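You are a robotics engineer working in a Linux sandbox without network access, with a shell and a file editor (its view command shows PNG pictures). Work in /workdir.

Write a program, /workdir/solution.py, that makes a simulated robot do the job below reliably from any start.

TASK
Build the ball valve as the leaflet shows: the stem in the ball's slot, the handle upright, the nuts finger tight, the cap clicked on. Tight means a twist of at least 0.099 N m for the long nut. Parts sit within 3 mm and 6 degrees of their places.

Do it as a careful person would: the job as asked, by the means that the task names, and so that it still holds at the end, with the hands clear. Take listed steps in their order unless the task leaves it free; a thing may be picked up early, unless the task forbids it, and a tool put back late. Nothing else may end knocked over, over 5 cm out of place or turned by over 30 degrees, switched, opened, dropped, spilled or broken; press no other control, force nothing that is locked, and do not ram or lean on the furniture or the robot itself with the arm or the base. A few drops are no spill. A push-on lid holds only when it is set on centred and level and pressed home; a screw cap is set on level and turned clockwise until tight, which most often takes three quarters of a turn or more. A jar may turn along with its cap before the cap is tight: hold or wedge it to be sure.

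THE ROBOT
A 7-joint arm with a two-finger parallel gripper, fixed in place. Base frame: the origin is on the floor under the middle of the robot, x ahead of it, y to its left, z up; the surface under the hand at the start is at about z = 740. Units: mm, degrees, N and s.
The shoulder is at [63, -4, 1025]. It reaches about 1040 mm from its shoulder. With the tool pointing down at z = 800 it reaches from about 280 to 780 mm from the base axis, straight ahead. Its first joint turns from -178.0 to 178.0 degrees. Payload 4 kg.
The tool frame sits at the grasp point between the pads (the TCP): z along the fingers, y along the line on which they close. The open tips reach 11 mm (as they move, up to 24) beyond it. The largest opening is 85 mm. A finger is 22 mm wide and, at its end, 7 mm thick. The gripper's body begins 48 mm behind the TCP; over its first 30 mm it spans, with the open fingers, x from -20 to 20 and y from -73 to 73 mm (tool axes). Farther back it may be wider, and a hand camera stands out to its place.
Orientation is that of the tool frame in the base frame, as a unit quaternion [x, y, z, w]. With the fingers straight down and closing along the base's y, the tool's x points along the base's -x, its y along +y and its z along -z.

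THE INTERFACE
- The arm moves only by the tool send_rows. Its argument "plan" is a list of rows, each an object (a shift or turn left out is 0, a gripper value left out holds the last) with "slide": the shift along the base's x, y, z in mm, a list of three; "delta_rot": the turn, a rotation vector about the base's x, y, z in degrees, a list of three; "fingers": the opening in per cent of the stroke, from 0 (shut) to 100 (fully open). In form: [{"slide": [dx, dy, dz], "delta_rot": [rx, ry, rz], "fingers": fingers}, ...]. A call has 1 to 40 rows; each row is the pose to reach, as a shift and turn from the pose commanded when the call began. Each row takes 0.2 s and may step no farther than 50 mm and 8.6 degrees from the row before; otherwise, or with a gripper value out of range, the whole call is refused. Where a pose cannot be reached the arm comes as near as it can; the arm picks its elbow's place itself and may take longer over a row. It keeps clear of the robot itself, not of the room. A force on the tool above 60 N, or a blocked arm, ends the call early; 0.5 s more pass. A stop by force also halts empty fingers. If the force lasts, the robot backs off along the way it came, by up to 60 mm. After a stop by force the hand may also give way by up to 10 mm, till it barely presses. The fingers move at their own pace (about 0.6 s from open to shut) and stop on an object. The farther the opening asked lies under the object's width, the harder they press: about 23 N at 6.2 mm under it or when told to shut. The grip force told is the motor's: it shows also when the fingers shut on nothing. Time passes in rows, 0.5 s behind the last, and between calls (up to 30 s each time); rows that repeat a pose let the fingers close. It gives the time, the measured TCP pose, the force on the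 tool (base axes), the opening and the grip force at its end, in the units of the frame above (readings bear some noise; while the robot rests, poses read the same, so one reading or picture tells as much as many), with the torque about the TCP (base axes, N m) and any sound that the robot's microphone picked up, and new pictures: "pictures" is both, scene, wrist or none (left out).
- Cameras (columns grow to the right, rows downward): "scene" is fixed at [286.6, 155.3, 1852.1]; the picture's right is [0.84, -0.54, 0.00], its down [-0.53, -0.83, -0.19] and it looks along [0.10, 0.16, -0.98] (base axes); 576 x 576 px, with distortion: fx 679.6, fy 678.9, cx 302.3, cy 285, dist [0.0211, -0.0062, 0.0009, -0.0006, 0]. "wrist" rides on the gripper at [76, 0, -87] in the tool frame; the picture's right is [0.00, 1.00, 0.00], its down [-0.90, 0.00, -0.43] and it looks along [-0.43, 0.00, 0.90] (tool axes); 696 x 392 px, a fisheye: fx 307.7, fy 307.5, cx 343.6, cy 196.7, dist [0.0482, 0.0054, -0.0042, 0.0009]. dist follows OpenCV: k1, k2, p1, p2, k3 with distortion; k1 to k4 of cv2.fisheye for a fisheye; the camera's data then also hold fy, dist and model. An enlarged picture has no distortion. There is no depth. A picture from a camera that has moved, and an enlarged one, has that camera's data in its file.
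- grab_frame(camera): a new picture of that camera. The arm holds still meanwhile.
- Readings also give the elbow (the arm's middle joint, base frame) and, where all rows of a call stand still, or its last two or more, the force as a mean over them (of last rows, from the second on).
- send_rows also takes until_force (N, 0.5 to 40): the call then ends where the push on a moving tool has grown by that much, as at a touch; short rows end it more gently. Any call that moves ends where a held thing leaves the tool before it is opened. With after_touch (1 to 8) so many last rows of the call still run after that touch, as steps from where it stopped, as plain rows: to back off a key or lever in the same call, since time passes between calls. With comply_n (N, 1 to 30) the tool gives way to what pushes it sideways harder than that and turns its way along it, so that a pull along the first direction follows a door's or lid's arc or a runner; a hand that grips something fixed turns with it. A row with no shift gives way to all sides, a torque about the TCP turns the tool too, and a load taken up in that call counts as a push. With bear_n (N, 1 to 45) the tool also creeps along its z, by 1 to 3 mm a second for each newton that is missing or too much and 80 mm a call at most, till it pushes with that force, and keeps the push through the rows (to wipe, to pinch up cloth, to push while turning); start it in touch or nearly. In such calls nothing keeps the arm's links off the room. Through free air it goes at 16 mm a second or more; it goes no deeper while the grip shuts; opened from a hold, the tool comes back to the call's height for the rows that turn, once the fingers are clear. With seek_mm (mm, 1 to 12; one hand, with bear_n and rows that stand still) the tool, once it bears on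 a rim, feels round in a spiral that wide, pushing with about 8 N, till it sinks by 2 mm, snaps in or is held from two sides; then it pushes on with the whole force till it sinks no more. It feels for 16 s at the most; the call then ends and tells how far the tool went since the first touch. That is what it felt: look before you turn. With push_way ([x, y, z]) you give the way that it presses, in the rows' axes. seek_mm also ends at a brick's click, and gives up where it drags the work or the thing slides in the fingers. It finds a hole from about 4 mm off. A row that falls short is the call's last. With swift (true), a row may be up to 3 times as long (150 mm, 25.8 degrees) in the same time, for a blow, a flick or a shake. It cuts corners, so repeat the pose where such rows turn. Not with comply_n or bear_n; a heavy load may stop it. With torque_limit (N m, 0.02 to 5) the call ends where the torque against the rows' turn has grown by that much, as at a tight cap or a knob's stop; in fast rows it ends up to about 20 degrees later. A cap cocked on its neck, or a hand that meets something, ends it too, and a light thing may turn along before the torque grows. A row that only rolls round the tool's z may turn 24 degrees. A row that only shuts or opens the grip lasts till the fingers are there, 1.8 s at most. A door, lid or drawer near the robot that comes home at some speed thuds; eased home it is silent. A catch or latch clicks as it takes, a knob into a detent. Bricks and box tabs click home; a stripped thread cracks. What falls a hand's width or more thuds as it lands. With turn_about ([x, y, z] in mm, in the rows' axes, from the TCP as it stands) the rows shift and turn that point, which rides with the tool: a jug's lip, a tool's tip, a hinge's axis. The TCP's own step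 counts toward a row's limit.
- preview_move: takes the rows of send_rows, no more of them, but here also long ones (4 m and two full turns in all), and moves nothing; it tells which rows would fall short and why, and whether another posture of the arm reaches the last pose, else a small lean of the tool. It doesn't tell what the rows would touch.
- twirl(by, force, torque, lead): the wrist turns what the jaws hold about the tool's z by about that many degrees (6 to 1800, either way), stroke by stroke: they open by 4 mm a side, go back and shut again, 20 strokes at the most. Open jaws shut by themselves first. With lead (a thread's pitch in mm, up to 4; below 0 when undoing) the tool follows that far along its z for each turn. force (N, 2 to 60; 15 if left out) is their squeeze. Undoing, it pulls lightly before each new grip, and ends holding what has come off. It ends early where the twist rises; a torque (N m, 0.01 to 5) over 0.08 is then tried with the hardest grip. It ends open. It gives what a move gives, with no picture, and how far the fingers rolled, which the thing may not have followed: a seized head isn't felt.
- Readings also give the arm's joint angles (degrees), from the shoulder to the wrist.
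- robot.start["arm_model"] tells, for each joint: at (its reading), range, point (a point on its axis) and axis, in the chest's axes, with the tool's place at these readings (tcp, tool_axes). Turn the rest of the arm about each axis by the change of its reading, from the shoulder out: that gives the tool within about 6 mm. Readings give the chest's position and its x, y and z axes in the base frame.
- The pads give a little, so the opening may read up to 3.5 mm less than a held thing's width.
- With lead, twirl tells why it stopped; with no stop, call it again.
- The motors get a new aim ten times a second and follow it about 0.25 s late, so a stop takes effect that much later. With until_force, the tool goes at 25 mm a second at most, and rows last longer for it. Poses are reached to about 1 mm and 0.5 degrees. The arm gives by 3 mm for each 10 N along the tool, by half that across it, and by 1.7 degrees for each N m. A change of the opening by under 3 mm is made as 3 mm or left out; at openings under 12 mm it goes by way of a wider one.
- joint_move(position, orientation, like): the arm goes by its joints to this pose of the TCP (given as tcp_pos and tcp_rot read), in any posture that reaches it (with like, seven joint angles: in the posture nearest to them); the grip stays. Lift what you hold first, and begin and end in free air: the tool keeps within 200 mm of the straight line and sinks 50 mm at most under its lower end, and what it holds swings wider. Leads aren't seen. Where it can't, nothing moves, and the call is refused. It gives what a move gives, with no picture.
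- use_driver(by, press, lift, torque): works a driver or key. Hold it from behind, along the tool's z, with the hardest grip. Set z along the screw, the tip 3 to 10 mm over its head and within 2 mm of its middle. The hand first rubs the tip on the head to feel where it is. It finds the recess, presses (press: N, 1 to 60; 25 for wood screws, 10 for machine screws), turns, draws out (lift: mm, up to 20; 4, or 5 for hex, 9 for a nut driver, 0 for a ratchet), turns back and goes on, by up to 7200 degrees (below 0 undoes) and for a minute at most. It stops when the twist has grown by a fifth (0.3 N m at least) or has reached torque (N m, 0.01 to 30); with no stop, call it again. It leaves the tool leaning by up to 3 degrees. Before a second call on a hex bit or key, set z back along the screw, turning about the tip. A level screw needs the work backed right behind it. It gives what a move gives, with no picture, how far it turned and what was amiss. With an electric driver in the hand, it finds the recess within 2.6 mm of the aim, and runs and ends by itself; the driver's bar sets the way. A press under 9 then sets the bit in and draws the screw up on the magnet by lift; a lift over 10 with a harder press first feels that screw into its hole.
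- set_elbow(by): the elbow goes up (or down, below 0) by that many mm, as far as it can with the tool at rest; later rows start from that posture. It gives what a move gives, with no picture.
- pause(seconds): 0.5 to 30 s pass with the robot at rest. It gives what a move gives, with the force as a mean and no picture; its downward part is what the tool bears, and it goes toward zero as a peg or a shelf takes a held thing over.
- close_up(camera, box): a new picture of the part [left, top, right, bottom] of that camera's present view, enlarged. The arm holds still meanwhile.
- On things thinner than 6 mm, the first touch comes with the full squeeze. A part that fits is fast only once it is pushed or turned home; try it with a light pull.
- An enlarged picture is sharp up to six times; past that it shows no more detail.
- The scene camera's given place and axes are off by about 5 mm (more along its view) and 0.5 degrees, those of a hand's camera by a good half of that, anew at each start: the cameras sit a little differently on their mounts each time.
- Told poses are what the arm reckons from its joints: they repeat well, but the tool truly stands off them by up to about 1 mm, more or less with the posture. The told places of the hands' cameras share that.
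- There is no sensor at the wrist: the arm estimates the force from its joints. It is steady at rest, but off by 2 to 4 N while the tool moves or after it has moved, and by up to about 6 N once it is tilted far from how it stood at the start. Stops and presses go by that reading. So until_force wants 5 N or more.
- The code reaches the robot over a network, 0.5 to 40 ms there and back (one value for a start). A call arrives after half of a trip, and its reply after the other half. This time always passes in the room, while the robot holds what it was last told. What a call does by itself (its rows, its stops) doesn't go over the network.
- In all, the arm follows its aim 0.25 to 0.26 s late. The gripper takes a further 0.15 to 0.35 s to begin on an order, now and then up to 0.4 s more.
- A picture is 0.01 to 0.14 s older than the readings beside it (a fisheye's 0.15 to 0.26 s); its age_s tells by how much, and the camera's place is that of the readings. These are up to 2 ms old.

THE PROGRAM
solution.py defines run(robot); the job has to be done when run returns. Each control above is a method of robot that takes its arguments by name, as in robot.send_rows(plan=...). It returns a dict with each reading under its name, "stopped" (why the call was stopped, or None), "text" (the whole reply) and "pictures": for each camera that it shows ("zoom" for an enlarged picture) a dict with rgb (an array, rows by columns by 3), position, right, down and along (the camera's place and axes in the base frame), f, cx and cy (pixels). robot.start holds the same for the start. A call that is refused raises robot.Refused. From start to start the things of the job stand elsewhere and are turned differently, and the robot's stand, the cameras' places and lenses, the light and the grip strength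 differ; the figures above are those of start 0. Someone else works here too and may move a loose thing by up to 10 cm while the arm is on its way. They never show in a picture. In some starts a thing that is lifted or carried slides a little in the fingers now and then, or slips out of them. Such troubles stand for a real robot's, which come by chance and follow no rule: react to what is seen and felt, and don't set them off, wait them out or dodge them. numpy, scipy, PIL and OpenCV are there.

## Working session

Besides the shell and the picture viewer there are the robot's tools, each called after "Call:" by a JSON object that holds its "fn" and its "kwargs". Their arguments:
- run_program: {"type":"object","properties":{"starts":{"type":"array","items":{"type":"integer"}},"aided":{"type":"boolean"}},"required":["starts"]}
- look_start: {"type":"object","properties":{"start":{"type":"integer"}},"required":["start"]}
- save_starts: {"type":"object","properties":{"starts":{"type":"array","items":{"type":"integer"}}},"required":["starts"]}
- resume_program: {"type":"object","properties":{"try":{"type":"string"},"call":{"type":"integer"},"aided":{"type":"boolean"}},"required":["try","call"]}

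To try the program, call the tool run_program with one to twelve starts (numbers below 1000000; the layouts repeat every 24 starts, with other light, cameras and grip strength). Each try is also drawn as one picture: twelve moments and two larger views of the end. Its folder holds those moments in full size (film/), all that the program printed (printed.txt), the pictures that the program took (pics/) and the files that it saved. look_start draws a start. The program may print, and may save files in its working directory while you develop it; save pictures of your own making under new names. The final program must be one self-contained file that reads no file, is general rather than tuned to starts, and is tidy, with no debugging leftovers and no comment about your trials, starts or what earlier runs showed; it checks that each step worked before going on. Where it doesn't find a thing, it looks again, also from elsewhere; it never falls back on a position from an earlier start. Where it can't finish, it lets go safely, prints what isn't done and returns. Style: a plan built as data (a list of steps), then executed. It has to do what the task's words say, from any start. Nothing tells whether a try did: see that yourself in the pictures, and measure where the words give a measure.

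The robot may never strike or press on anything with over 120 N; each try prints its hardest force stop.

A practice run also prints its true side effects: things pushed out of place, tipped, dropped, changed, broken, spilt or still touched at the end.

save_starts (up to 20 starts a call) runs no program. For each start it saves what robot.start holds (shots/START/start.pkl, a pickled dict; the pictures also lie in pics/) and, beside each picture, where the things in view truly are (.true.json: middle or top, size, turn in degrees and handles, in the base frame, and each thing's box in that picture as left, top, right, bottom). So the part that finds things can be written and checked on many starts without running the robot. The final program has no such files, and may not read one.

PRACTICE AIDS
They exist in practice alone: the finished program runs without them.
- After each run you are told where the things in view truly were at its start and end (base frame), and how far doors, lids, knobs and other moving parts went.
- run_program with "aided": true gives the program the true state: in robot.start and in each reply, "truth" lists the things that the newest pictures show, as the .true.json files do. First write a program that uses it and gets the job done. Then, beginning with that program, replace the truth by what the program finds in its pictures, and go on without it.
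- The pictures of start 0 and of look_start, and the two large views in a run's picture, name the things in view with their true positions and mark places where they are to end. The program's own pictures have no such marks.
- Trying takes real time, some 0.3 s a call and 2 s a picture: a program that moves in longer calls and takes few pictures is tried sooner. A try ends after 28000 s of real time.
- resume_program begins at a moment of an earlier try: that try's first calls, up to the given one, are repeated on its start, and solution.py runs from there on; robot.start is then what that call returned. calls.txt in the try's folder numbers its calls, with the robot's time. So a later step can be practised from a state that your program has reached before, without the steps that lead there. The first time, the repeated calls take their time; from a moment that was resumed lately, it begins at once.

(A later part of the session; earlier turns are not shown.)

```bash
cd /workdir; ls dev dev/src dev/data; cat /tmp/t11.txt | tail -80
```

```text
dev:
ba.py
base.py
data
dump.py
e1.py
e10.py
e11.py
e12.py
e13.py
e14.py
e2.py
e3.py
e4.py
e5.py
e6.py
e7.py
e8.py
e9.py
geo0.pkl
geo13.pkl
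geo14.pkl
geo4.pkl
lib.py
m0.pkl
m13.pkl
m14.pkl
m4.pkl
mo13.pkl
mo4.pkl
src
stations.pkl
t1.py
t10.py
t11.py
t2.py
t3.py
t4.py
t5.py
t6.py
t7.py
t8.py
t9.py
tri.py
truth.pkl
x.py

dev/data:
cal.pkl
fixed.pkl
g0.pkl
g1.pkl
g10.pkl
g11.pkl
g12.pkl
g13.pkl
g14.pkl
g15.pkl
g16.pkl
g17.pkl
g18.pkl
g19.pkl
g2.pkl
g20.pkl
g21.pkl
g22.pkl
g23.pkl
g3.pkl
g4.pkl
g5.pkl
g6.pkl
g7.pkl
g8.pkl
g9.pkl
sv.pkl

dev/src:
a_geom.py
b_models.py
c_view.py
d_arm.py
e_world.py
1  body 63|9 end 64|7 seat 80d 79d|22u seal 96 90|7 ball 37[-354,,-24]|7[-166,,,62] stem 46|30 handle 69|1 ring 75|2 washer 85 83 83 83|30 nut 70 65 52 51|29 cap 45[308,-92]|21[-355,,-25] 39
0  body 58|13 end 68|6 seat 78d 75d|26d seal 95 89|2 ball 24[-120,-188]|10[,106,-202] stem 52|26 handle 70|1 ring 77|2 washer 85 85 82 76|31 nut 80 79 73 68|33 cap 53[307,-87]|21[-155,,,51] 39
3  body 57|13 end 63|8 seat 78d 75d|23d seal 95 94|3 ball 33[-210,-152]|8[-259,,,57] stem 37|26 handle 62|1 ring 73|2 washer 84 82 81 74|33 nut 70 65 59 51|31 cap 43[296,-96]|24[-169,,,92] 34
2  body 65|12 end 72|8 seat 84d 72d|19u seal 94 87|7 ball 45[-358,,,28]|8[-166,,,56] stem 53|38 handle 65|2 ring 83|2 washer 91 89 89 87|30 nut 68 66 65 51|34 cap 59[300,-86]|26[-236,,,61] 34
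5  body 58|11 end 66|8 seat 76d 72d|32d seal 97 92|8 ball 29[-71,,84]|21[-58,,86] stem 49|30 handle 62|1 ring 75|2 washer 85 85 80 79|30 nut 78 68 67 56|36 cap 53[303,-87]|28[-178,,,91] 34
4  body 60|11 end 63|7 seat 81d 71d|23u seal 96 91|6 ball 32[-11,-97]|7[,139,-126] stem 40|25 handle 63|1 ring 87|2 washer 86 85 85 84|27 nut 81 63 56 55|35 cap 41[,307,-105]|24[436,,33] 35
```

```bash
cd /workdir/dev/src; cat a_geom.py b_models.py
```

```text
from functools import cached_property, lru_cache

import cv2
import numpy as np
from scipy.optimize import least_squares
from scipy.spatial import cKDTree
from scipy.spatial.transform import Rotation

# ---------------------------------------------------------------- poses (4 x 4, mm, degrees)


def shift(x=0.0, y=0.0, z=0.0):
    T = np.eye(4)
    T[:3, 3] = x, y, z
    return T


def turn(x=0.0, y=0.0, z=0.0):
    """The pose that turns by this rotation vector."""
    T = np.eye(4)
    T[:3, :3] = cv2.Rodrigues(np.radians([float(x), y, z]))[0]
    return T


def inv(T):
    return np.linalg.inv(T)


def apply(T, points):
    return np.asarray(points, float) @ T[:3, :3].T + T[:3, 3]


def rotvec(T):
    return Rotation.from_matrix(T[:3, :3]).as_rotvec(degrees=True)


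def placed(T, position):
    """The same orientation at another position."""
    T = T.copy()
    T[:3, 3] = position
    return T


def norm(v):
    return np.linalg.norm(v, axis=-1)


def unit(v):
    return v / (norm(v)[..., None] + 1e-12)


def wrap(angle, period=360.0):
    return (angle + period / 2) % period - period / 2


def heading(v):
    return np.degrees(np.arctan2(v[1], v[0]))


def angle_between(a, b):
    return np.degrees(np.arccos(np.clip(unit(np.asarray(a, float)) @ unit(np.asarray(b, float)), -1, 1)))


# ---------------------------------------------------------------- shapes


def outline(sides, half_x, half_y=None, corner=None):
    """A convex outline as its sides' directions and distances; a rounded rectangle with `corner`."""
    a = np.arange(sides) * 2 * np.pi / sides
    normals = np.stack([np.cos(a), np.sin(a)], 1)
    if half_y is None:
        return normals, np.full(sides, float(half_x))
    corner = corner or 0.0
    return normals, np.abs(normals) @ [half_x - corner, half_y - corner] + corner


ROUND = outline(36, 0)
SIGHT = np.r_[0.8, 1.5, 2.5, 4:70:3, 70:130:6, 130:500:20]     # where a line of sight is probed


class Solid:
    """An outline swept along z and grown by the profile's (z, offset) pairs; a hole takes stuff away."""

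    def __init__(self, shape, profile, at=None, hole=False):
        self.normals, self.reach = shape
        self.profile = np.array(profile, float)
        self.at = np.eye(4) if at is None else at
        self.back = inv(self.at)
        self.hole = hole

    def contains(self, points, grow):
        p = apply(self.back, points)
        z, offset = self.profile.T
        beyond, grow = (1, -grow) if self.hole else (grow, grow)
        inside = (p[:, 2] > z[0] - beyond) & (p[:, 2] < z[-1] + beyond)
        p = p[inside]
        out = np.hypot(p[:, 0], p[:, 1]) if self.normals is ROUND[0] else (self.normals @ p[:, :2].T - self.reach[:, None]).max(0)
        inside[inside] = out < np.interp(p[:, 2], z, offset) + grow
        return inside

    def edges(self, spacing):
        """Points on the facets' edges, each with its direction and the normals of its two faces."""
        n, after = self.normals, np.roll(self.normals, -1, 0)
        z, offset = self.profile.T
        corner = np.linalg.inv(np.stack([n, after], 1))
        reach = np.stack([self.reach, np.roll(self.reach, -1)], 1)
        xy = np.einsum('kab,ikb->ika', corner, reach + offset[:, None, None])
        v = np.dstack([xy, np.broadcast_to(z[:, None], xy.shape[:2])])
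        side = np.dstack([np.diff(z)[:, None, None] * n, np.repeat(-np.diff(offset)[:, None], len(n), 1)])
        side = unit(side) * (-1 if self.hole else 1)
        cap = np.tile([0.0, 0.0, 1.0], (1, len(n), 1))
        faces = np.concatenate([-cap, side, cap])
        rings = np.roll(v, 1, 1), v, faces[:-1], faces[1:]
        ribs = v[:-1], v[1:], side, np.roll(side, -1, 1)
        a, b, n1, n2 = (np.concatenate([r.reshape(-1, 3), m.reshape(-1, 3)]) for r, m in zip(rings, ribs))
        count = np.maximum(np.round(norm(b - a) / spacing), norm(b - a) > 0.2 * spacing).astype(int)
        k = np.repeat(np.arange(len(a)), count)
        share = (np.arange(len(k)) - np.repeat(np.cumsum(count) - count, count) + 0.5) / count[k]
        R = self.at[:3, :3].T
        return apply(self.at, a[k] + (b - a)[k] * share[:, None]), unit(b - a)[k] @ R, n1[k] @ R, n2[k] @ R


def slab(shape, z0, z1, grow=0.0, bevel=0.0, at=None, hole=False):
    """A straight solid whose two rims are bevelled."""
    rim = grow + (bevel if hole else -bevel)
    profile = [(z0, rim), (z0 + bevel, grow), (z1 - bevel, grow), (z1, rim)] if bevel else [(z0, grow), (z1, grow)]
    return Solid(shape, profile, at, hole)


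def box(x0, x1, y0, y1, z0, z1, bevel=0.0, hole=False):
    return slab(outline(4, (x1 - x0) / 2, (y1 - y0) / 2), z0, z1, 0, bevel, shift((x0 + x1) / 2, (y0 + y1) / 2), hole)


class Model:
    """A thing's shape, with the edges that a camera may see of it."""

    def __init__(self, solids, spacing=1.0):
        self.solids = solids
        parts = [s.edges(spacing) for s in solids]
        stuff = np.concatenate([p[0] for p, s in zip(parts, solids) if not s.hole])
        self.low, self.high = stuff.min(0) - 0.5, stuff.max(0) + 0.5
        keep = np.concatenate([~self.contains(p[0], -0.25) & self.contains(p[0], 0.25) for p in parts])
        self.points, self.tangents, self.n1, self.n2 = (np.concatenate(c)[keep] for c in zip(*parts))
        self.crease = (self.n1 * self.n2).sum(1) < 0.88
        self.middle = (self.low + self.high) / 2
        self.radius = norm(self.points - self.middle).max()

    @cached_property
    def core(self):
        """Points spread through the thing's stuff."""
        points = np.random.default_rng(0).uniform(self.low, self.high, (20000, 3))
        return points[self.contains(points, -0.3)][:1500]

    def contains(self, points, grow=0.0):
        near = ((points > self.low - grow) & (points < self.high + grow)).all(-1)
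        points = points[near]
        inside = np.zeros(len(points), bool)
        for s in self.solids if len(points) else ():
            inside = inside & ~s.contains(points, grow) if s.hole else inside | s.contains(points, grow)
        near[near] = inside
        return near

    def blocks(self, points, eye, grow):
        """Which of these points the thing hides from the eye; both are in the thing's frame."""
        sight = unit(eye - points)
        along = ((self.middle - points) * sight).sum(1)
        near = np.flatnonzero(norm(points - self.middle + sight * np.maximum(along, 0)[:, None]) < self.radius + 1)
        steps = SIGHT[SIGHT < min(along.max(initial=0) + self.radius, norm(eye - points).min(initial=1e3) - 15)]
        hidden = np.zeros(len(points), bool)
        if len(near):
            hidden[near] = self.contains(points[near, None] + sight[near, None] * steps[:, None], grow).any(1)
        return hidden

    def visible(self, T, eye, screens=()):
        """Indices and weights of the edge points that the eye sees."""
        own = apply(inv(T), eye)
        a, b = (((own - self.points) * n).sum(1) > 0 for n in (self.n1, self.n2))
        k = np.flatnonzero((a != b) | (a & b & self.crease))
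        k = k[~self.blocks(self.points[k], own, -0.2)]
        k = k[~screened(apply(T, self.points[k]), eye, screens)]
        return k, np.where(a[k] != b[k], 1.0, 0.5)


def touching(model, T, other, pose, margin):
    """Whether two shapes come within the margin of each other."""
    if norm(apply(T, model.middle) - apply(pose, other.middle)) > model.radius + other.radius + margin:
        return False
    relative = inv(pose) @ T
    return other.contains(apply(relative, model.points), margin).any() or model.contains(apply(inv(relative), other.points), margin).any()


def screened(points, eye, screens):
    """Which points lie behind one of the screens, each a model and its pose."""
    hidden = np.zeros(len(points), bool)
    for model, pose in screens:
        hidden[~hidden] = model.blocks(apply(inv(pose), points[~hidden]), apply(inv(pose), eye), 0.3)
    return hidden


# ---------------------------------------------------------------- the things (z along each part's axis)

STUDS = [(-29.0, 29.0), (29.0, 29.0), (-29.0, -29.0), (29.0, -29.0)]
FRONTWARD = turn(x=90)     # lays a part's z toward the front of the fixture, and its y upright
FIXTURE = Model([
    slab(outline(16, 76, 58, 6.4), 0, 9.6, 0, 0.6),
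    slab(outline(16, 40, 40, 12), 28.9, 37.8, 0, 0.8),
    *[Solid(ROUND, [(37, 3.74), (92, 3.74), (92.2, 3.95), (108.7, 3.95), (111, 2.95)], shift(x, y)) for x, y in STUDS],
    *[slab(ROUND, 9, 10.5, 7.24, at=shift(x, y)) for x in (-65.1, 65.1) for y in (-47.1, 47.1)],
    *[box(x - 18, x + 18, -16, 16, 9, 28.1) for x in (-34, 34)],
    Solid(ROUND, [(37, 24.6), (42.9, 24.6), (43.9, 23.6)]),
    Solid(ROUND, [(20, 12.33), (39.84, 12.33), (39.85, 21.25), (42.9, 21.25), (43.9, 22.25)], hole=True),
], 2.0)
SEAL = Model([slab(ROUND, -1.35, 1.35, 29.45), slab(ROUND, -1.35, 1.35, 24.93, hole=True)], 2.0)
SEAT = Model([slab(ROUND, -5.45, 5.45, 20.9, 0.5),
              Solid(ROUND, [(-5.45, 12.35), (1.5, 12.35), (1.51, 13.5), (5.45, 17.9)], hole=True)], 1.5)
LATITUDES = np.linspace(-1, 1, 13) * np.arcsin(15.8 / 20.7)
BALL = Model([Solid(ROUND, 20.7 * np.stack([np.sin(LATITUDES), np.cos(LATITUDES)], 1)),
              slab(ROUND, -15.8, 15.8, 12.4, hole=True), box(-4, 4, -25, -16.6, -16, 16, hole=True)], 1.5)
BODY = Model([
    slab(ROUND, -21.8, 21.8, 29.8),
    *[slab(ROUND, 14, 23.8, 8.2, 0.5, shift(x, y)) for x, y in STUDS],
    *[slab(outline(4, 5.6, 8.2), 14, 23.8, 0, 0.5, turn(z=45 + 90 * k) @ shift(35.4)) for k in range(4)],
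    slab(ROUND, 20, 46, 12.45, 0.7, FRONTWARD),
    slab(ROUND, -21.8, 21.8, 24.9, 1, hole=True),
    slab(ROUND, 20, 46, 6.4, 0.8, FRONTWARD, hole=True),
    *[slab(ROUND, 14, 23.8, 4.55, 0.5, shift(x, y), hole=True) for x, y in STUDS],
], 1.5)
END = Model([
    slab(ROUND, -14.7, -8, 24.6), slab(outline(16, 40, 40, 12), -8.5, 0.4, 0, 0.8), slab(ROUND, -1, 14.7, 18.9, 0.8),
    slab(ROUND, -14.7, 14.7, 13.85, 0.6, hole=True),
    *[slab(ROUND, -8.5, 0.4, 4.4, 0.5, shift(x, y), hole=True) for x, y in STUDS],
], 1.5)
STEM = Model([
    Solid(outline(4, 3.4, 4.65), [(-28.1, -1.2), (-26.6, 0), (-22.3, 0)]),
    Solid(ROUND, [(-22.3, 5.3), (-21.6, 6.02), (11.2, 6.02)]),
    Solid(outline(4, 4.28), [(11.2, 0), (18.35, 0), (19.65, -1)]),
    Solid(ROUND, [(19.65, 2.9), (27.3, 2.9), (28.1, 2.1)]),
], 0.7)
RING = Model([slab(ROUND, -5.07, 5.07, 11, 0.5), slab(ROUND, -5.07, 5.07, 6.37, 0.8, hole=True)], 0.8)
HANDLE = Model([slab(outline(8, 9.2, 34.65, 1.5), -4.1, 4.1, 0, 0.8), slab(outline(4, 4.54), -4.1, 4.1, 0, 1, hole=True)])
CAP = Model([Solid(outline(6, 8), [(-7.45, -0.6), (-6.85, 0), (1.15, 0), (1.85, -0.7), (2.55, 0), (6.65, 0), (7.45, -0.8)], turn(z=30)),
             Solid(ROUND, [(-7.45, 4.05), (-6.65, 3.25), (1.5, 3.25)], hole=True)], 0.7)
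WASHER = Model([slab(ROUND, -1, 1, 8.7, 0.3), slab(ROUND, -1, 1, 4.35, 0.5, hole=True)], 0.7)
NUT = Model([slab(outline(6, 6.5), -12, 12, 0, 0.7, turn(z=30)), slab(ROUND, -12, 12, 4.4, 0.9, hole=True)], 0.7)
TRAYS = [Model([slab(outline(16, a, b, 5), 0, 6, at=shift(x, y)), *[box(u - c, u + c, v - d, v + d, 5, top) for u, v, c, d, top in ribs]], 3.0)
         for x, y, a, b, ribs in [      # in the fixture's frame: middle, half sizes, and the same with the top for each rib
             (-215, 60, 77.5, 37.5, [(u, 60, 2.8, 34, 14) for u in (-269, -241, -189, -161)]),
             (235, 40, 105, 52, [(u, 64.5, 4, 18.5, 14) for u in (160, 210, 260, 310)]),
             (235, -100, 105, 42, [(148.5, -100, 1.5, 14, 9), (165.5, -100, 1.5, 14, 9), (198.3, -100, 1.5, 8, 9),
                                   (219.7, -100, 1.5, 8, 9), (261, -100, 13, 8.7, 29)])]]
LEAFLET = Model([slab((unit(np.array([(265.0, 53.0), (-265.0, 140.0), (0.0, -1.0)])), np.array([189.3, 0.0, 0.0])),
                      -210, 210, at=turn(z=90) @ turn(x=90))], 10.0)      # from the middle of its foot


class Kind:
    """A sort of part. `lies` are the ways it may rest, the first `usual` of them as it is laid out; `fold` turns about its
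    axis look alike, and so do its ends if it is `two_way`; it is pinched along its x, at `pinch`, where it is `width` wide."""

    def __init__(self, name, model, paint, lies, width=0.0, pinch=(0, 0, 0), fold=1, two_way=False, usual=1, yaw_step=10.0):
        self.name, self.model, self.paint, self.yaw_step = name, model, paint, yaw_step
        self.width, self.pinch, self.two_way = width, np.array(pinch, float), two_way
        self.twins = [turn(z=360 * k / fold) @ turn(y=flip) for flip in (0, 180)[:1 + two_way] for k in range(fold)]
        self.rests = [shift(z=-apply(R, model.points)[:, 2].min()) @ R for R in lies]
        self.usual = self.rests[:usual]

    def yaws(self, rest):
        """The headings that tell apart the ways to lie in this rest."""
        alike = [rotvec(rest @ S @ inv(rest)) for S in self.twins]
        return np.arange(0, min([360] + [abs(r[2]) for r in alike if norm(r[:2]) < 1 < abs(r[2])]) - 1, self.yaw_step)

    def nearest(self, T, goal):
        """Of the poses that look like T, the one that is turned least from the goal."""
        return max((T @ S for S in self.twins), key=lambda U: (U[:3, :3] * goal[:3, :3]).sum())


UPRIGHT, UPTURNED = np.eye(4), turn(x=180)
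ANY = 36
BASE = Kind('fixture', FIXTURE, 'blue', [UPRIGHT], fold=2)
KINDS = {kind.name: kind for kind in [      # in the order of the search: what is found hides what only looks like a later kind
    Kind('body', BODY, 'steel', [UPRIGHT, UPTURNED], 59.6),
    Kind('end', END, 'steel', [UPRIGHT, UPTURNED], 37.8, (0, 0, 7.5), 4),
    Kind('seat', SEAT, 'steel', [UPRIGHT, UPTURNED], 41.8, fold=ANY, usual=2),
    Kind('seal', SEAL, 'teal', [UPRIGHT], 7.0, (25.9, 0, 0), ANY, True),
    Kind('ball', BALL, 'steel', [UPRIGHT], 41.4, two_way=True, yaw_step=360),
    Kind('stem', STEM, 'steel', [FRONTWARD], 12.0, fold=2),
    Kind('handle', HANDLE, 'red', [FRONTWARD, UPRIGHT, turn(y=90)], 18.4, fold=2, two_way=True),
    Kind('ring', RING, 'brass', [FRONTWARD, UPRIGHT], 22.0, fold=ANY, two_way=True),
    Kind('washer', WASHER, 'steel', [UPRIGHT], 17.4, fold=ANY, two_way=True),
    Kind('nut', NUT, 'steel', [FRONTWARD, UPRIGHT], 15.0, fold=6, two_way=True),
    Kind('cap', CAP, 'black', [FRONTWARD, UPRIGHT, UPTURNED], 18.5, fold=6),
]}
```

```bash
cd /workdir/dev/src; cat c_view.py
```

```text
# ---------------------------------------------------------------- pictures


# Each paint's tint (red against green, blue against green, lightness; all as logarithms) and its scatter.
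PAINTS = {
    'table': ((-0.20, -0.17, 4.75), (0.04, 0.035, 0.40)),
    'tray': ((0.00, 0.03, 4.52), (0.03, 0.03, 0.15)),
    'steel': ((-0.01, -0.05, 5.00), (0.08, 0.06, 0.50)),
    'black': ((0.02, 0.01, 3.80), (0.04, 0.04, 0.30)),
    'teal': ((-0.46, -0.14, 4.85), (0.10, 0.06, 0.40)),
    'brass': ((0.20, -0.70, 4.70), (0.12, 0.22, 0.50)),
    'red': ((0.95, -0.08, 4.60), (0.28, 0.12, 0.50)),
    'blue': ((-0.23, 0.25, 4.55), (0.10, 0.11, 0.40)),
}


def tint(rgb):
    c = np.log(rgb + 4)
    return np.stack([c[..., 0] - c[..., 1], c[..., 2] - c[..., 1], c.mean(-1)], -1)


class View:
    """A picture with its camera; `mount` corrects the camera's told pose, and `hand` is the gripper's shape and pose."""

    def __init__(self, picture, mount=np.eye(4), hand=()):
        self.data, self.hand = picture, list(hand)
        self.rgb = picture['rgb'].astype(np.float32)
        told = np.eye(4)
        told[:3] = np.stack([picture[k] for k in ('right', 'down', 'along', 'position')], 1)
        told[:3, :3] = Rotation.from_matrix(told[:3, :3]).as_matrix()
        self.told = told
        self.pose = told @ mount

    @property
    def eye(self):
        return self.pose[:3, 3]

    def project(self, points, pose=None):
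        p, d = apply(inv(self.pose if pose is None else pose), points), self.data
        x, y, z = p[..., 0], p[..., 1], p[..., 2]
        if d.get('model') == 'fisheye':
            r = np.hypot(x, y) + 1e-9
            t = np.arctan2(r, z)
            scale = t * np.polyval([*d['dist'][::-1], 1], t * t) / r
            u, v = x * scale, y * scale
        else:
            u, v = x / np.maximum(z, 1), y / np.maximum(z, 1)
            if 'dist' in d:
                k1, k2, p1, p2, k3 = d['dist']
                r2 = np.minimum(u * u + v * v, 1)
                scale = 1 + r2 * (k1 + r2 * (k2 + r2 * k3))
                u, v = (u * scale + 2 * p1 * u * v + p2 * (r2 + 2 * u * u),
                        v * scale + 2 * p2 * u * v + p1 * (r2 + 2 * v * v))
        return np.stack([d['cx'] + d['f'] * u, d['cy'] + d.get('fy', d['f']) * v], -1)

    def shows(self, uv, margin=3):
        h, w = self.rgb.shape[:2]
        return (uv[..., 0] > margin) & (uv[..., 0] < w - 1 - margin) & (uv[..., 1] > margin) & (uv[..., 1] < h - 1 - margin)

    def scale(self, point):
        """Pixels per mm at this point."""
        return self.data['f'] / max(apply(inv(self.pose), point)[2], 1)

    @cached_property
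    def tone(self):
        """The picture, smoothed, with its dark tones spread."""
        return cv2.GaussianBlur(np.sqrt(self.rgb + 10) * 20, (0, 0), 1.0)

    @cached_property
    def cast(self):
        """How the picture's colours are off, going by the table and the trays in it."""
        t = tint(cv2.resize(self.rgb, (100, 100), interpolation=cv2.INTER_AREA)).reshape(-1, 3)
        off = np.concatenate([t - PAINTS['table'][0], (t - PAINTS['tray'][0])[::3]])
        cast = np.zeros(3)
        for width in (0.1, 0.08, 0.06, 0.05, 0.04, 0.03):
            weight = np.exp(-0.5 * (((off - cast) / [width, width, 4 * width]) ** 2).sum(1))
            cast = weight @ off / (weight.sum() + 1)
        return cast

    def paint(self, name, rgb):
        """How likely these colours of the picture are this paint and no other."""
        t = tint(rgb) - self.cast
        odds = {k: np.exp(-0.5 * (((t - mean) / scatter) ** 2).sum(-1)) / np.prod(scatter) for k, (mean, scatter) in PAINTS.items()}
        return (odds[name] / (sum(odds.values()) + 1)).astype(np.float32)

    def coat(self, kind, T, screens=()):
        """What share of the thing is in sight, and how far that share has the thing's paint."""
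        points = apply(T, kind.model.core[:300])
        uv = self.project(points)
        uv = uv[self.shows(uv) & ~screened(points, self.eye, [*screens, *self.hand])]
        return len(uv) / len(points), self.paint(kind.paint, sample(self.rgb, uv)).mean() if len(uv) else 0.0

    def plan(self, middle, half, scale):
        """The picture as from straight above: `half` mm round `middle` and at its height, `scale` pixels to a mm."""
        n = int(half * scale)
        steps = np.arange(-n, n + 1) / scale
        uv = self.project(middle + np.dstack([*np.meshgrid(steps, -steps), np.zeros((len(steps),) * 2)]))
        smooth = cv2.GaussianBlur(self.rgb, (0, 0), max(0.4 * self.scale(middle) / scale, 0.3))
        x, y, z = (self.eye - middle) * scale
        plan = View({'rgb': sample(smooth, uv), 'position': self.eye, 'right': (1, 0, 0), 'down': (0, -1, 0), 'along': (0, 0, -1),
                     'f': z, 'cx': n + x, 'cy': n - y})
        return plan, self.shows(uv)

    def trace(self, model, T, screens=()):
        """The model's visible edge points, their places and normals in the picture, and their weights."""
        k, weight = model.visible(T, self.eye, screens)
        points = model.points[k]
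        uv = self.project(apply(T, points))
        along = self.project(apply(T, points + 0.1 * model.tangents[k])) - uv
        weight = weight * np.minimum(norm(along) / (0.1 * self.scale(T[:3, 3])), 1)
        seen = self.shows(uv)
        return points[seen], uv[seen], unit(along[seen])[:, ::-1] * [1, -1], weight[seen]

    def nearest_edge(self, uv, normal, reach):
        """How far along each normal the best edge lies (pixels), and how distinct it is (0 to 1)."""
        n = int(np.ceil(reach)) + 2
        steps = np.arange(-n, n + 1.0)
        line = uv[:, None] + normal[:, None] * steps[:, None]
        side = normal[:, None, ::-1] * [1.5, -1.5]
        left, middle, right = (sample(self.tone, line + k * side) for k in (-1, 0, 1))
        across = norm(np.gradient(left + middle + right, axis=1)) / 3
        power = np.maximum(across - norm(left - right) / 3, 0)
        peak = np.zeros_like(power, bool)
        peak[:, 1:-1] = (across[:, 1:-1] >= across[:, :-2]) & (across[:, 1:-1] > across[:, 2:])
        merit = peak * power / (power + 8) * np.exp(-(steps / reach) ** 2)
        best = np.clip(merit.argmax(1), 1, 2 * n - 1)
        rows = np.arange(len(uv))
        a, b, c = (across[rows, best + k] for k in (-1, 0, 1))
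        fine = np.clip(0.5 * (a - c) / np.minimum(a - 2 * b + c, -1e-6), -0.5, 0.5)
        found = power[rows, best] * peak[rows, best]
        return steps[best] + fine, found ** 2 / (found ** 2 + 9)


def sample(image, uv):
    flat = uv.reshape(-1, uv.shape[-2], 2).astype(np.float32)
    out = cv2.remap(image, flat, None, cv2.INTER_LINEAR, borderMode=cv2.BORDER_REPLICATE)
    return out.reshape(uv.shape[:-1] + image.shape[2:])


def grain(rgb):
    """The edges' doubled direction at each pixel, longer where they are more distinct."""
    gx, gy = (cv2.Sobel(np.sqrt(rgb + 10) * 20, cv2.CV_32F, a, 1 - a, scale=0.125) for a in (1, 0))
    xx, yy, xy = (gx * gx).sum(2), (gy * gy).sum(2), (gx * gy).sum(2)
    return cv2.GaussianBlur(np.dstack([xx - yy, 2 * xy]) / (xx + yy + 60)[..., None], (0, 0), 0.8)


def stencil(plan, model, T, size):
    """What the model looks like in a plan view: its edges' doubled direction, and its silhouette against its surround."""
    _, uv, normal, weight = plan.trace(model, T)
    corner = len(plan.rgb) // 2 - size
    out = np.zeros((2 * size + 1, 2 * size + 1, 3), np.float32)
    u, v = np.clip(np.round(uv).astype(int) - corner, 0, 2 * size).T
    nx, ny = normal.T
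    np.add.at(out, (v, u), np.stack([nx * nx - ny * ny, 2 * nx * ny, 0 * nx], 1) * weight[:, None] / (weight.sum() + 1e-6))
    u, v = np.clip(np.round(plan.project(apply(T, model.core))).astype(int) - corner, 0, 2 * size).T
    inside = np.zeros(out.shape[:2], np.uint8)
    inside[v, u] = 1
    inside = cv2.morphologyEx(inside, cv2.MORPH_CLOSE, np.ones((3, 3)))
    around = cv2.dilate(inside, np.ones((7, 7))) - cv2.dilate(inside, np.ones((3, 3)))
    out[..., 2] = 0.5 * (inside / inside.sum() - around / around.sum())
    return out


def search(kind, view, middle, half, rests):
    """The likeliest poses of a thing that rests within `half` mm of `middle`, a point on the ground."""
    scale = min(24 / kind.model.radius, 1.6)
    found = []
    for rest in rests:
        centre = middle + rest[:3, 3]
        level = apply(placed(rest, centre), kind.model.points[kind.model.visible(placed(rest, centre), view.eye)[0]])[:, 2].mean()
        stretch = (view.eye[2] - level) / (view.eye[2] - centre[2])
        size = int(kind.model.radius * scale * norm(view.eye - centre) / (view.eye[2] - centre[2])) + 5
        origin = view.eye + (centre - view.eye) * stretch
        plan, shown = view.plan(origin, half + size / scale, scale)
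        field = np.dstack([grain(plan.rgb), view.paint(kind.paint, plan.rgb)]) * shown[..., None]
        poses = [placed(turn(z=yaw) @ rest, centre) for yaw in kind.yaws(rest)]
        scores = np.stack([cv2.matchTemplate(field, stencil(plan, kind.model, T, size), cv2.TM_CCORR) for T in poses])
        best = scores.max(0)
        for v, u in np.argwhere((best >= cv2.dilate(best, np.ones((9, 9)))) & (best > 0.25)):
            away = (np.array([u, v]) - len(best) // 2) * [1, -1] / scale / stretch
            found.append((best[v, u], shift(*away) @ poses[scores[:, v, u].argmax()]))
    return sorted(found, key=lambda f: -f[0])[:40]


def fit(model, T, views, spread, reaches=(1.6, 0.9, 0.5), screens=(), axes=np.eye(4)):
    """Pull the model's edges onto the pictures' edges. `spread` is how unsure the pose is in its three
    shifts and three turns, along `axes`. Returns the pose and the share of edges that agree with it."""
    start, x = T, np.zeros(6)
    spread = np.maximum(np.array(spread, float), 1e-4)

    def moved(x):
        step = axes[:3, :3] @ x[:3], axes[:3, :3] @ x[3:]
        return placed(turn(*step[1]) @ start, start[:3, 3] + step[0])

    agree = 0.0
    for reach in reaches:
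        traces = [(view, view.trace(model, moved(x), [*screens, *view.hand])) for view in views]
        traces = [(view, t) for view, t in traces if len(t[0]) > 8]
        if not traces:
            return T, 0.0
        for _ in range(3):
            T = moved(x)
            nudged = [moved(x + 0.01 * e) for e in np.eye(6)]
            rows, gaps, weights, shares, fine = [], [], [], [], []
            for view, (points, _, normal, weight) in traces:
                scale = view.scale(T[:3, 3])
                uv = view.project(apply(T, points))
                gap, distinct = view.nearest_edge(uv, normal, max(reach * scale, 2))
                rows.append(np.stack([((view.project(apply(N, points)) - uv) * normal).sum(1) for N in nudged], 1) * 100 / scale)
                gaps.append(gap / scale)
                weights.append(weight * distinct)
                shares.append(weight)
                fine.append(np.full(len(gap), max(0.4, 1.2 / scale)))
            J, gap, weight, share, fine = (np.concatenate(c) for c in (rows, gaps, weights, shares, fine))
            step = np.zeros(6)
            for _ in range(4):
                w = weight / (1 + ((gap - J @ step) / (0.4 * reach)) ** 2) * 600 / share.sum()
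                step = np.linalg.solve(J.T @ (J * w[:, None]) + np.diag(spread ** -2), J.T @ (w * gap) - x / spread ** 2)
            x = x + step
            agree = (weight * np.exp(-((gap - J @ step) / fine) ** 2)).sum() / share.sum()
    return moved(x), agree


def merit(kind, T, views, agree, screens):
    """How well a fitted pose bears out: by its edges, by its paint, and by how much of it is in sight."""
    seen, paint = np.array([view.coat(kind, T, screens) for view in views]).T
    return agree * np.sqrt((seen * paint).sum() / (seen.sum() + 1e-6)) * min(1, seen.max() / 0.6)


def calibrate(views, fixture):
    """The hand camera's true mount and the fixture's pose, from pictures of the fixture; and how well they fit."""
    marks = np.array([(x, y, z) for x, y in STUDS for z in (38, 110)] + [(x, y, 10) for x in (-76, 76) for y in (-58, 58)])
    fits = [fit(FIXTURE, fixture, [view], (8, 8, 6, 0.5, 0.5, 3), (9, 6, 3.5, 2, 1, 0.5)) for view in views]
    seen = [view.project(apply(T, marks)) for view, (T, _) in zip(views, fits)]
    spreads = np.array([(2, 2, 3, 0.3, 0.3, 0.3), (20, 20, 10, 0.1, 0.1, 5)] + [(0.3, 0.3, 0.3, 0.04, 0.04, 0.04)] * len(views))

    def poses(x):
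        return [shift(*p[:3]) @ turn(*p[3:]) for p in x.reshape(-1, 6)]

    def misfit(x):
        mount, moved, *wobbles = poses(x)
        gaps = [view.project(apply(fixture @ moved, marks), view.told @ mount @ wobble) - uv for view, wobble, uv in zip(views, wobbles, seen)]
        return np.concatenate([x / spreads.ravel(), np.ravel(gaps) / 0.4])

    mount, moved, *_ = poses(least_squares(misfit, np.zeros(spreads.size)).x)
    return mount, fixture @ moved, min(agree for _, agree in fits)


def find_leaflet(views, fixture):
    """The leaflet's pose, from the patch behind the fixture where no picture shows bare table."""
    tables = [cv2.GaussianBlur(view.paint('table', view.rgb), (0, 0), 4) for view in views]

    def bare(poses, inset):
        edge = [(x, inset, 0) for x in np.linspace(-190, 190, 30)] + [(s * (210 - inset), y, 0) for s in (-1, 1) for y in range(25, 130, 8)]
        points = np.stack([apply(T, edge) for T in poses])
        places = [view.project(points) for view in views]
        return np.max([sample(table, uv) * view.shows(uv) for table, view, uv in zip(tables, views, places)], 0).mean(1)

    best, steps = fixture @ shift(0, 170), np.linspace(-1, 1, 17)
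    for span, turned, inset in ((240, 20, 22), (40, 6, 7), (10, 2, 4)):
        poses = [best @ shift(span * a, span * b / 2) @ turn(z=turned * c) for a in steps for b in steps for c in steps[::2]]
        best = poses[(bare(poses, -inset) - 2 * bare(poses, inset)).argmax()]
    return best
```

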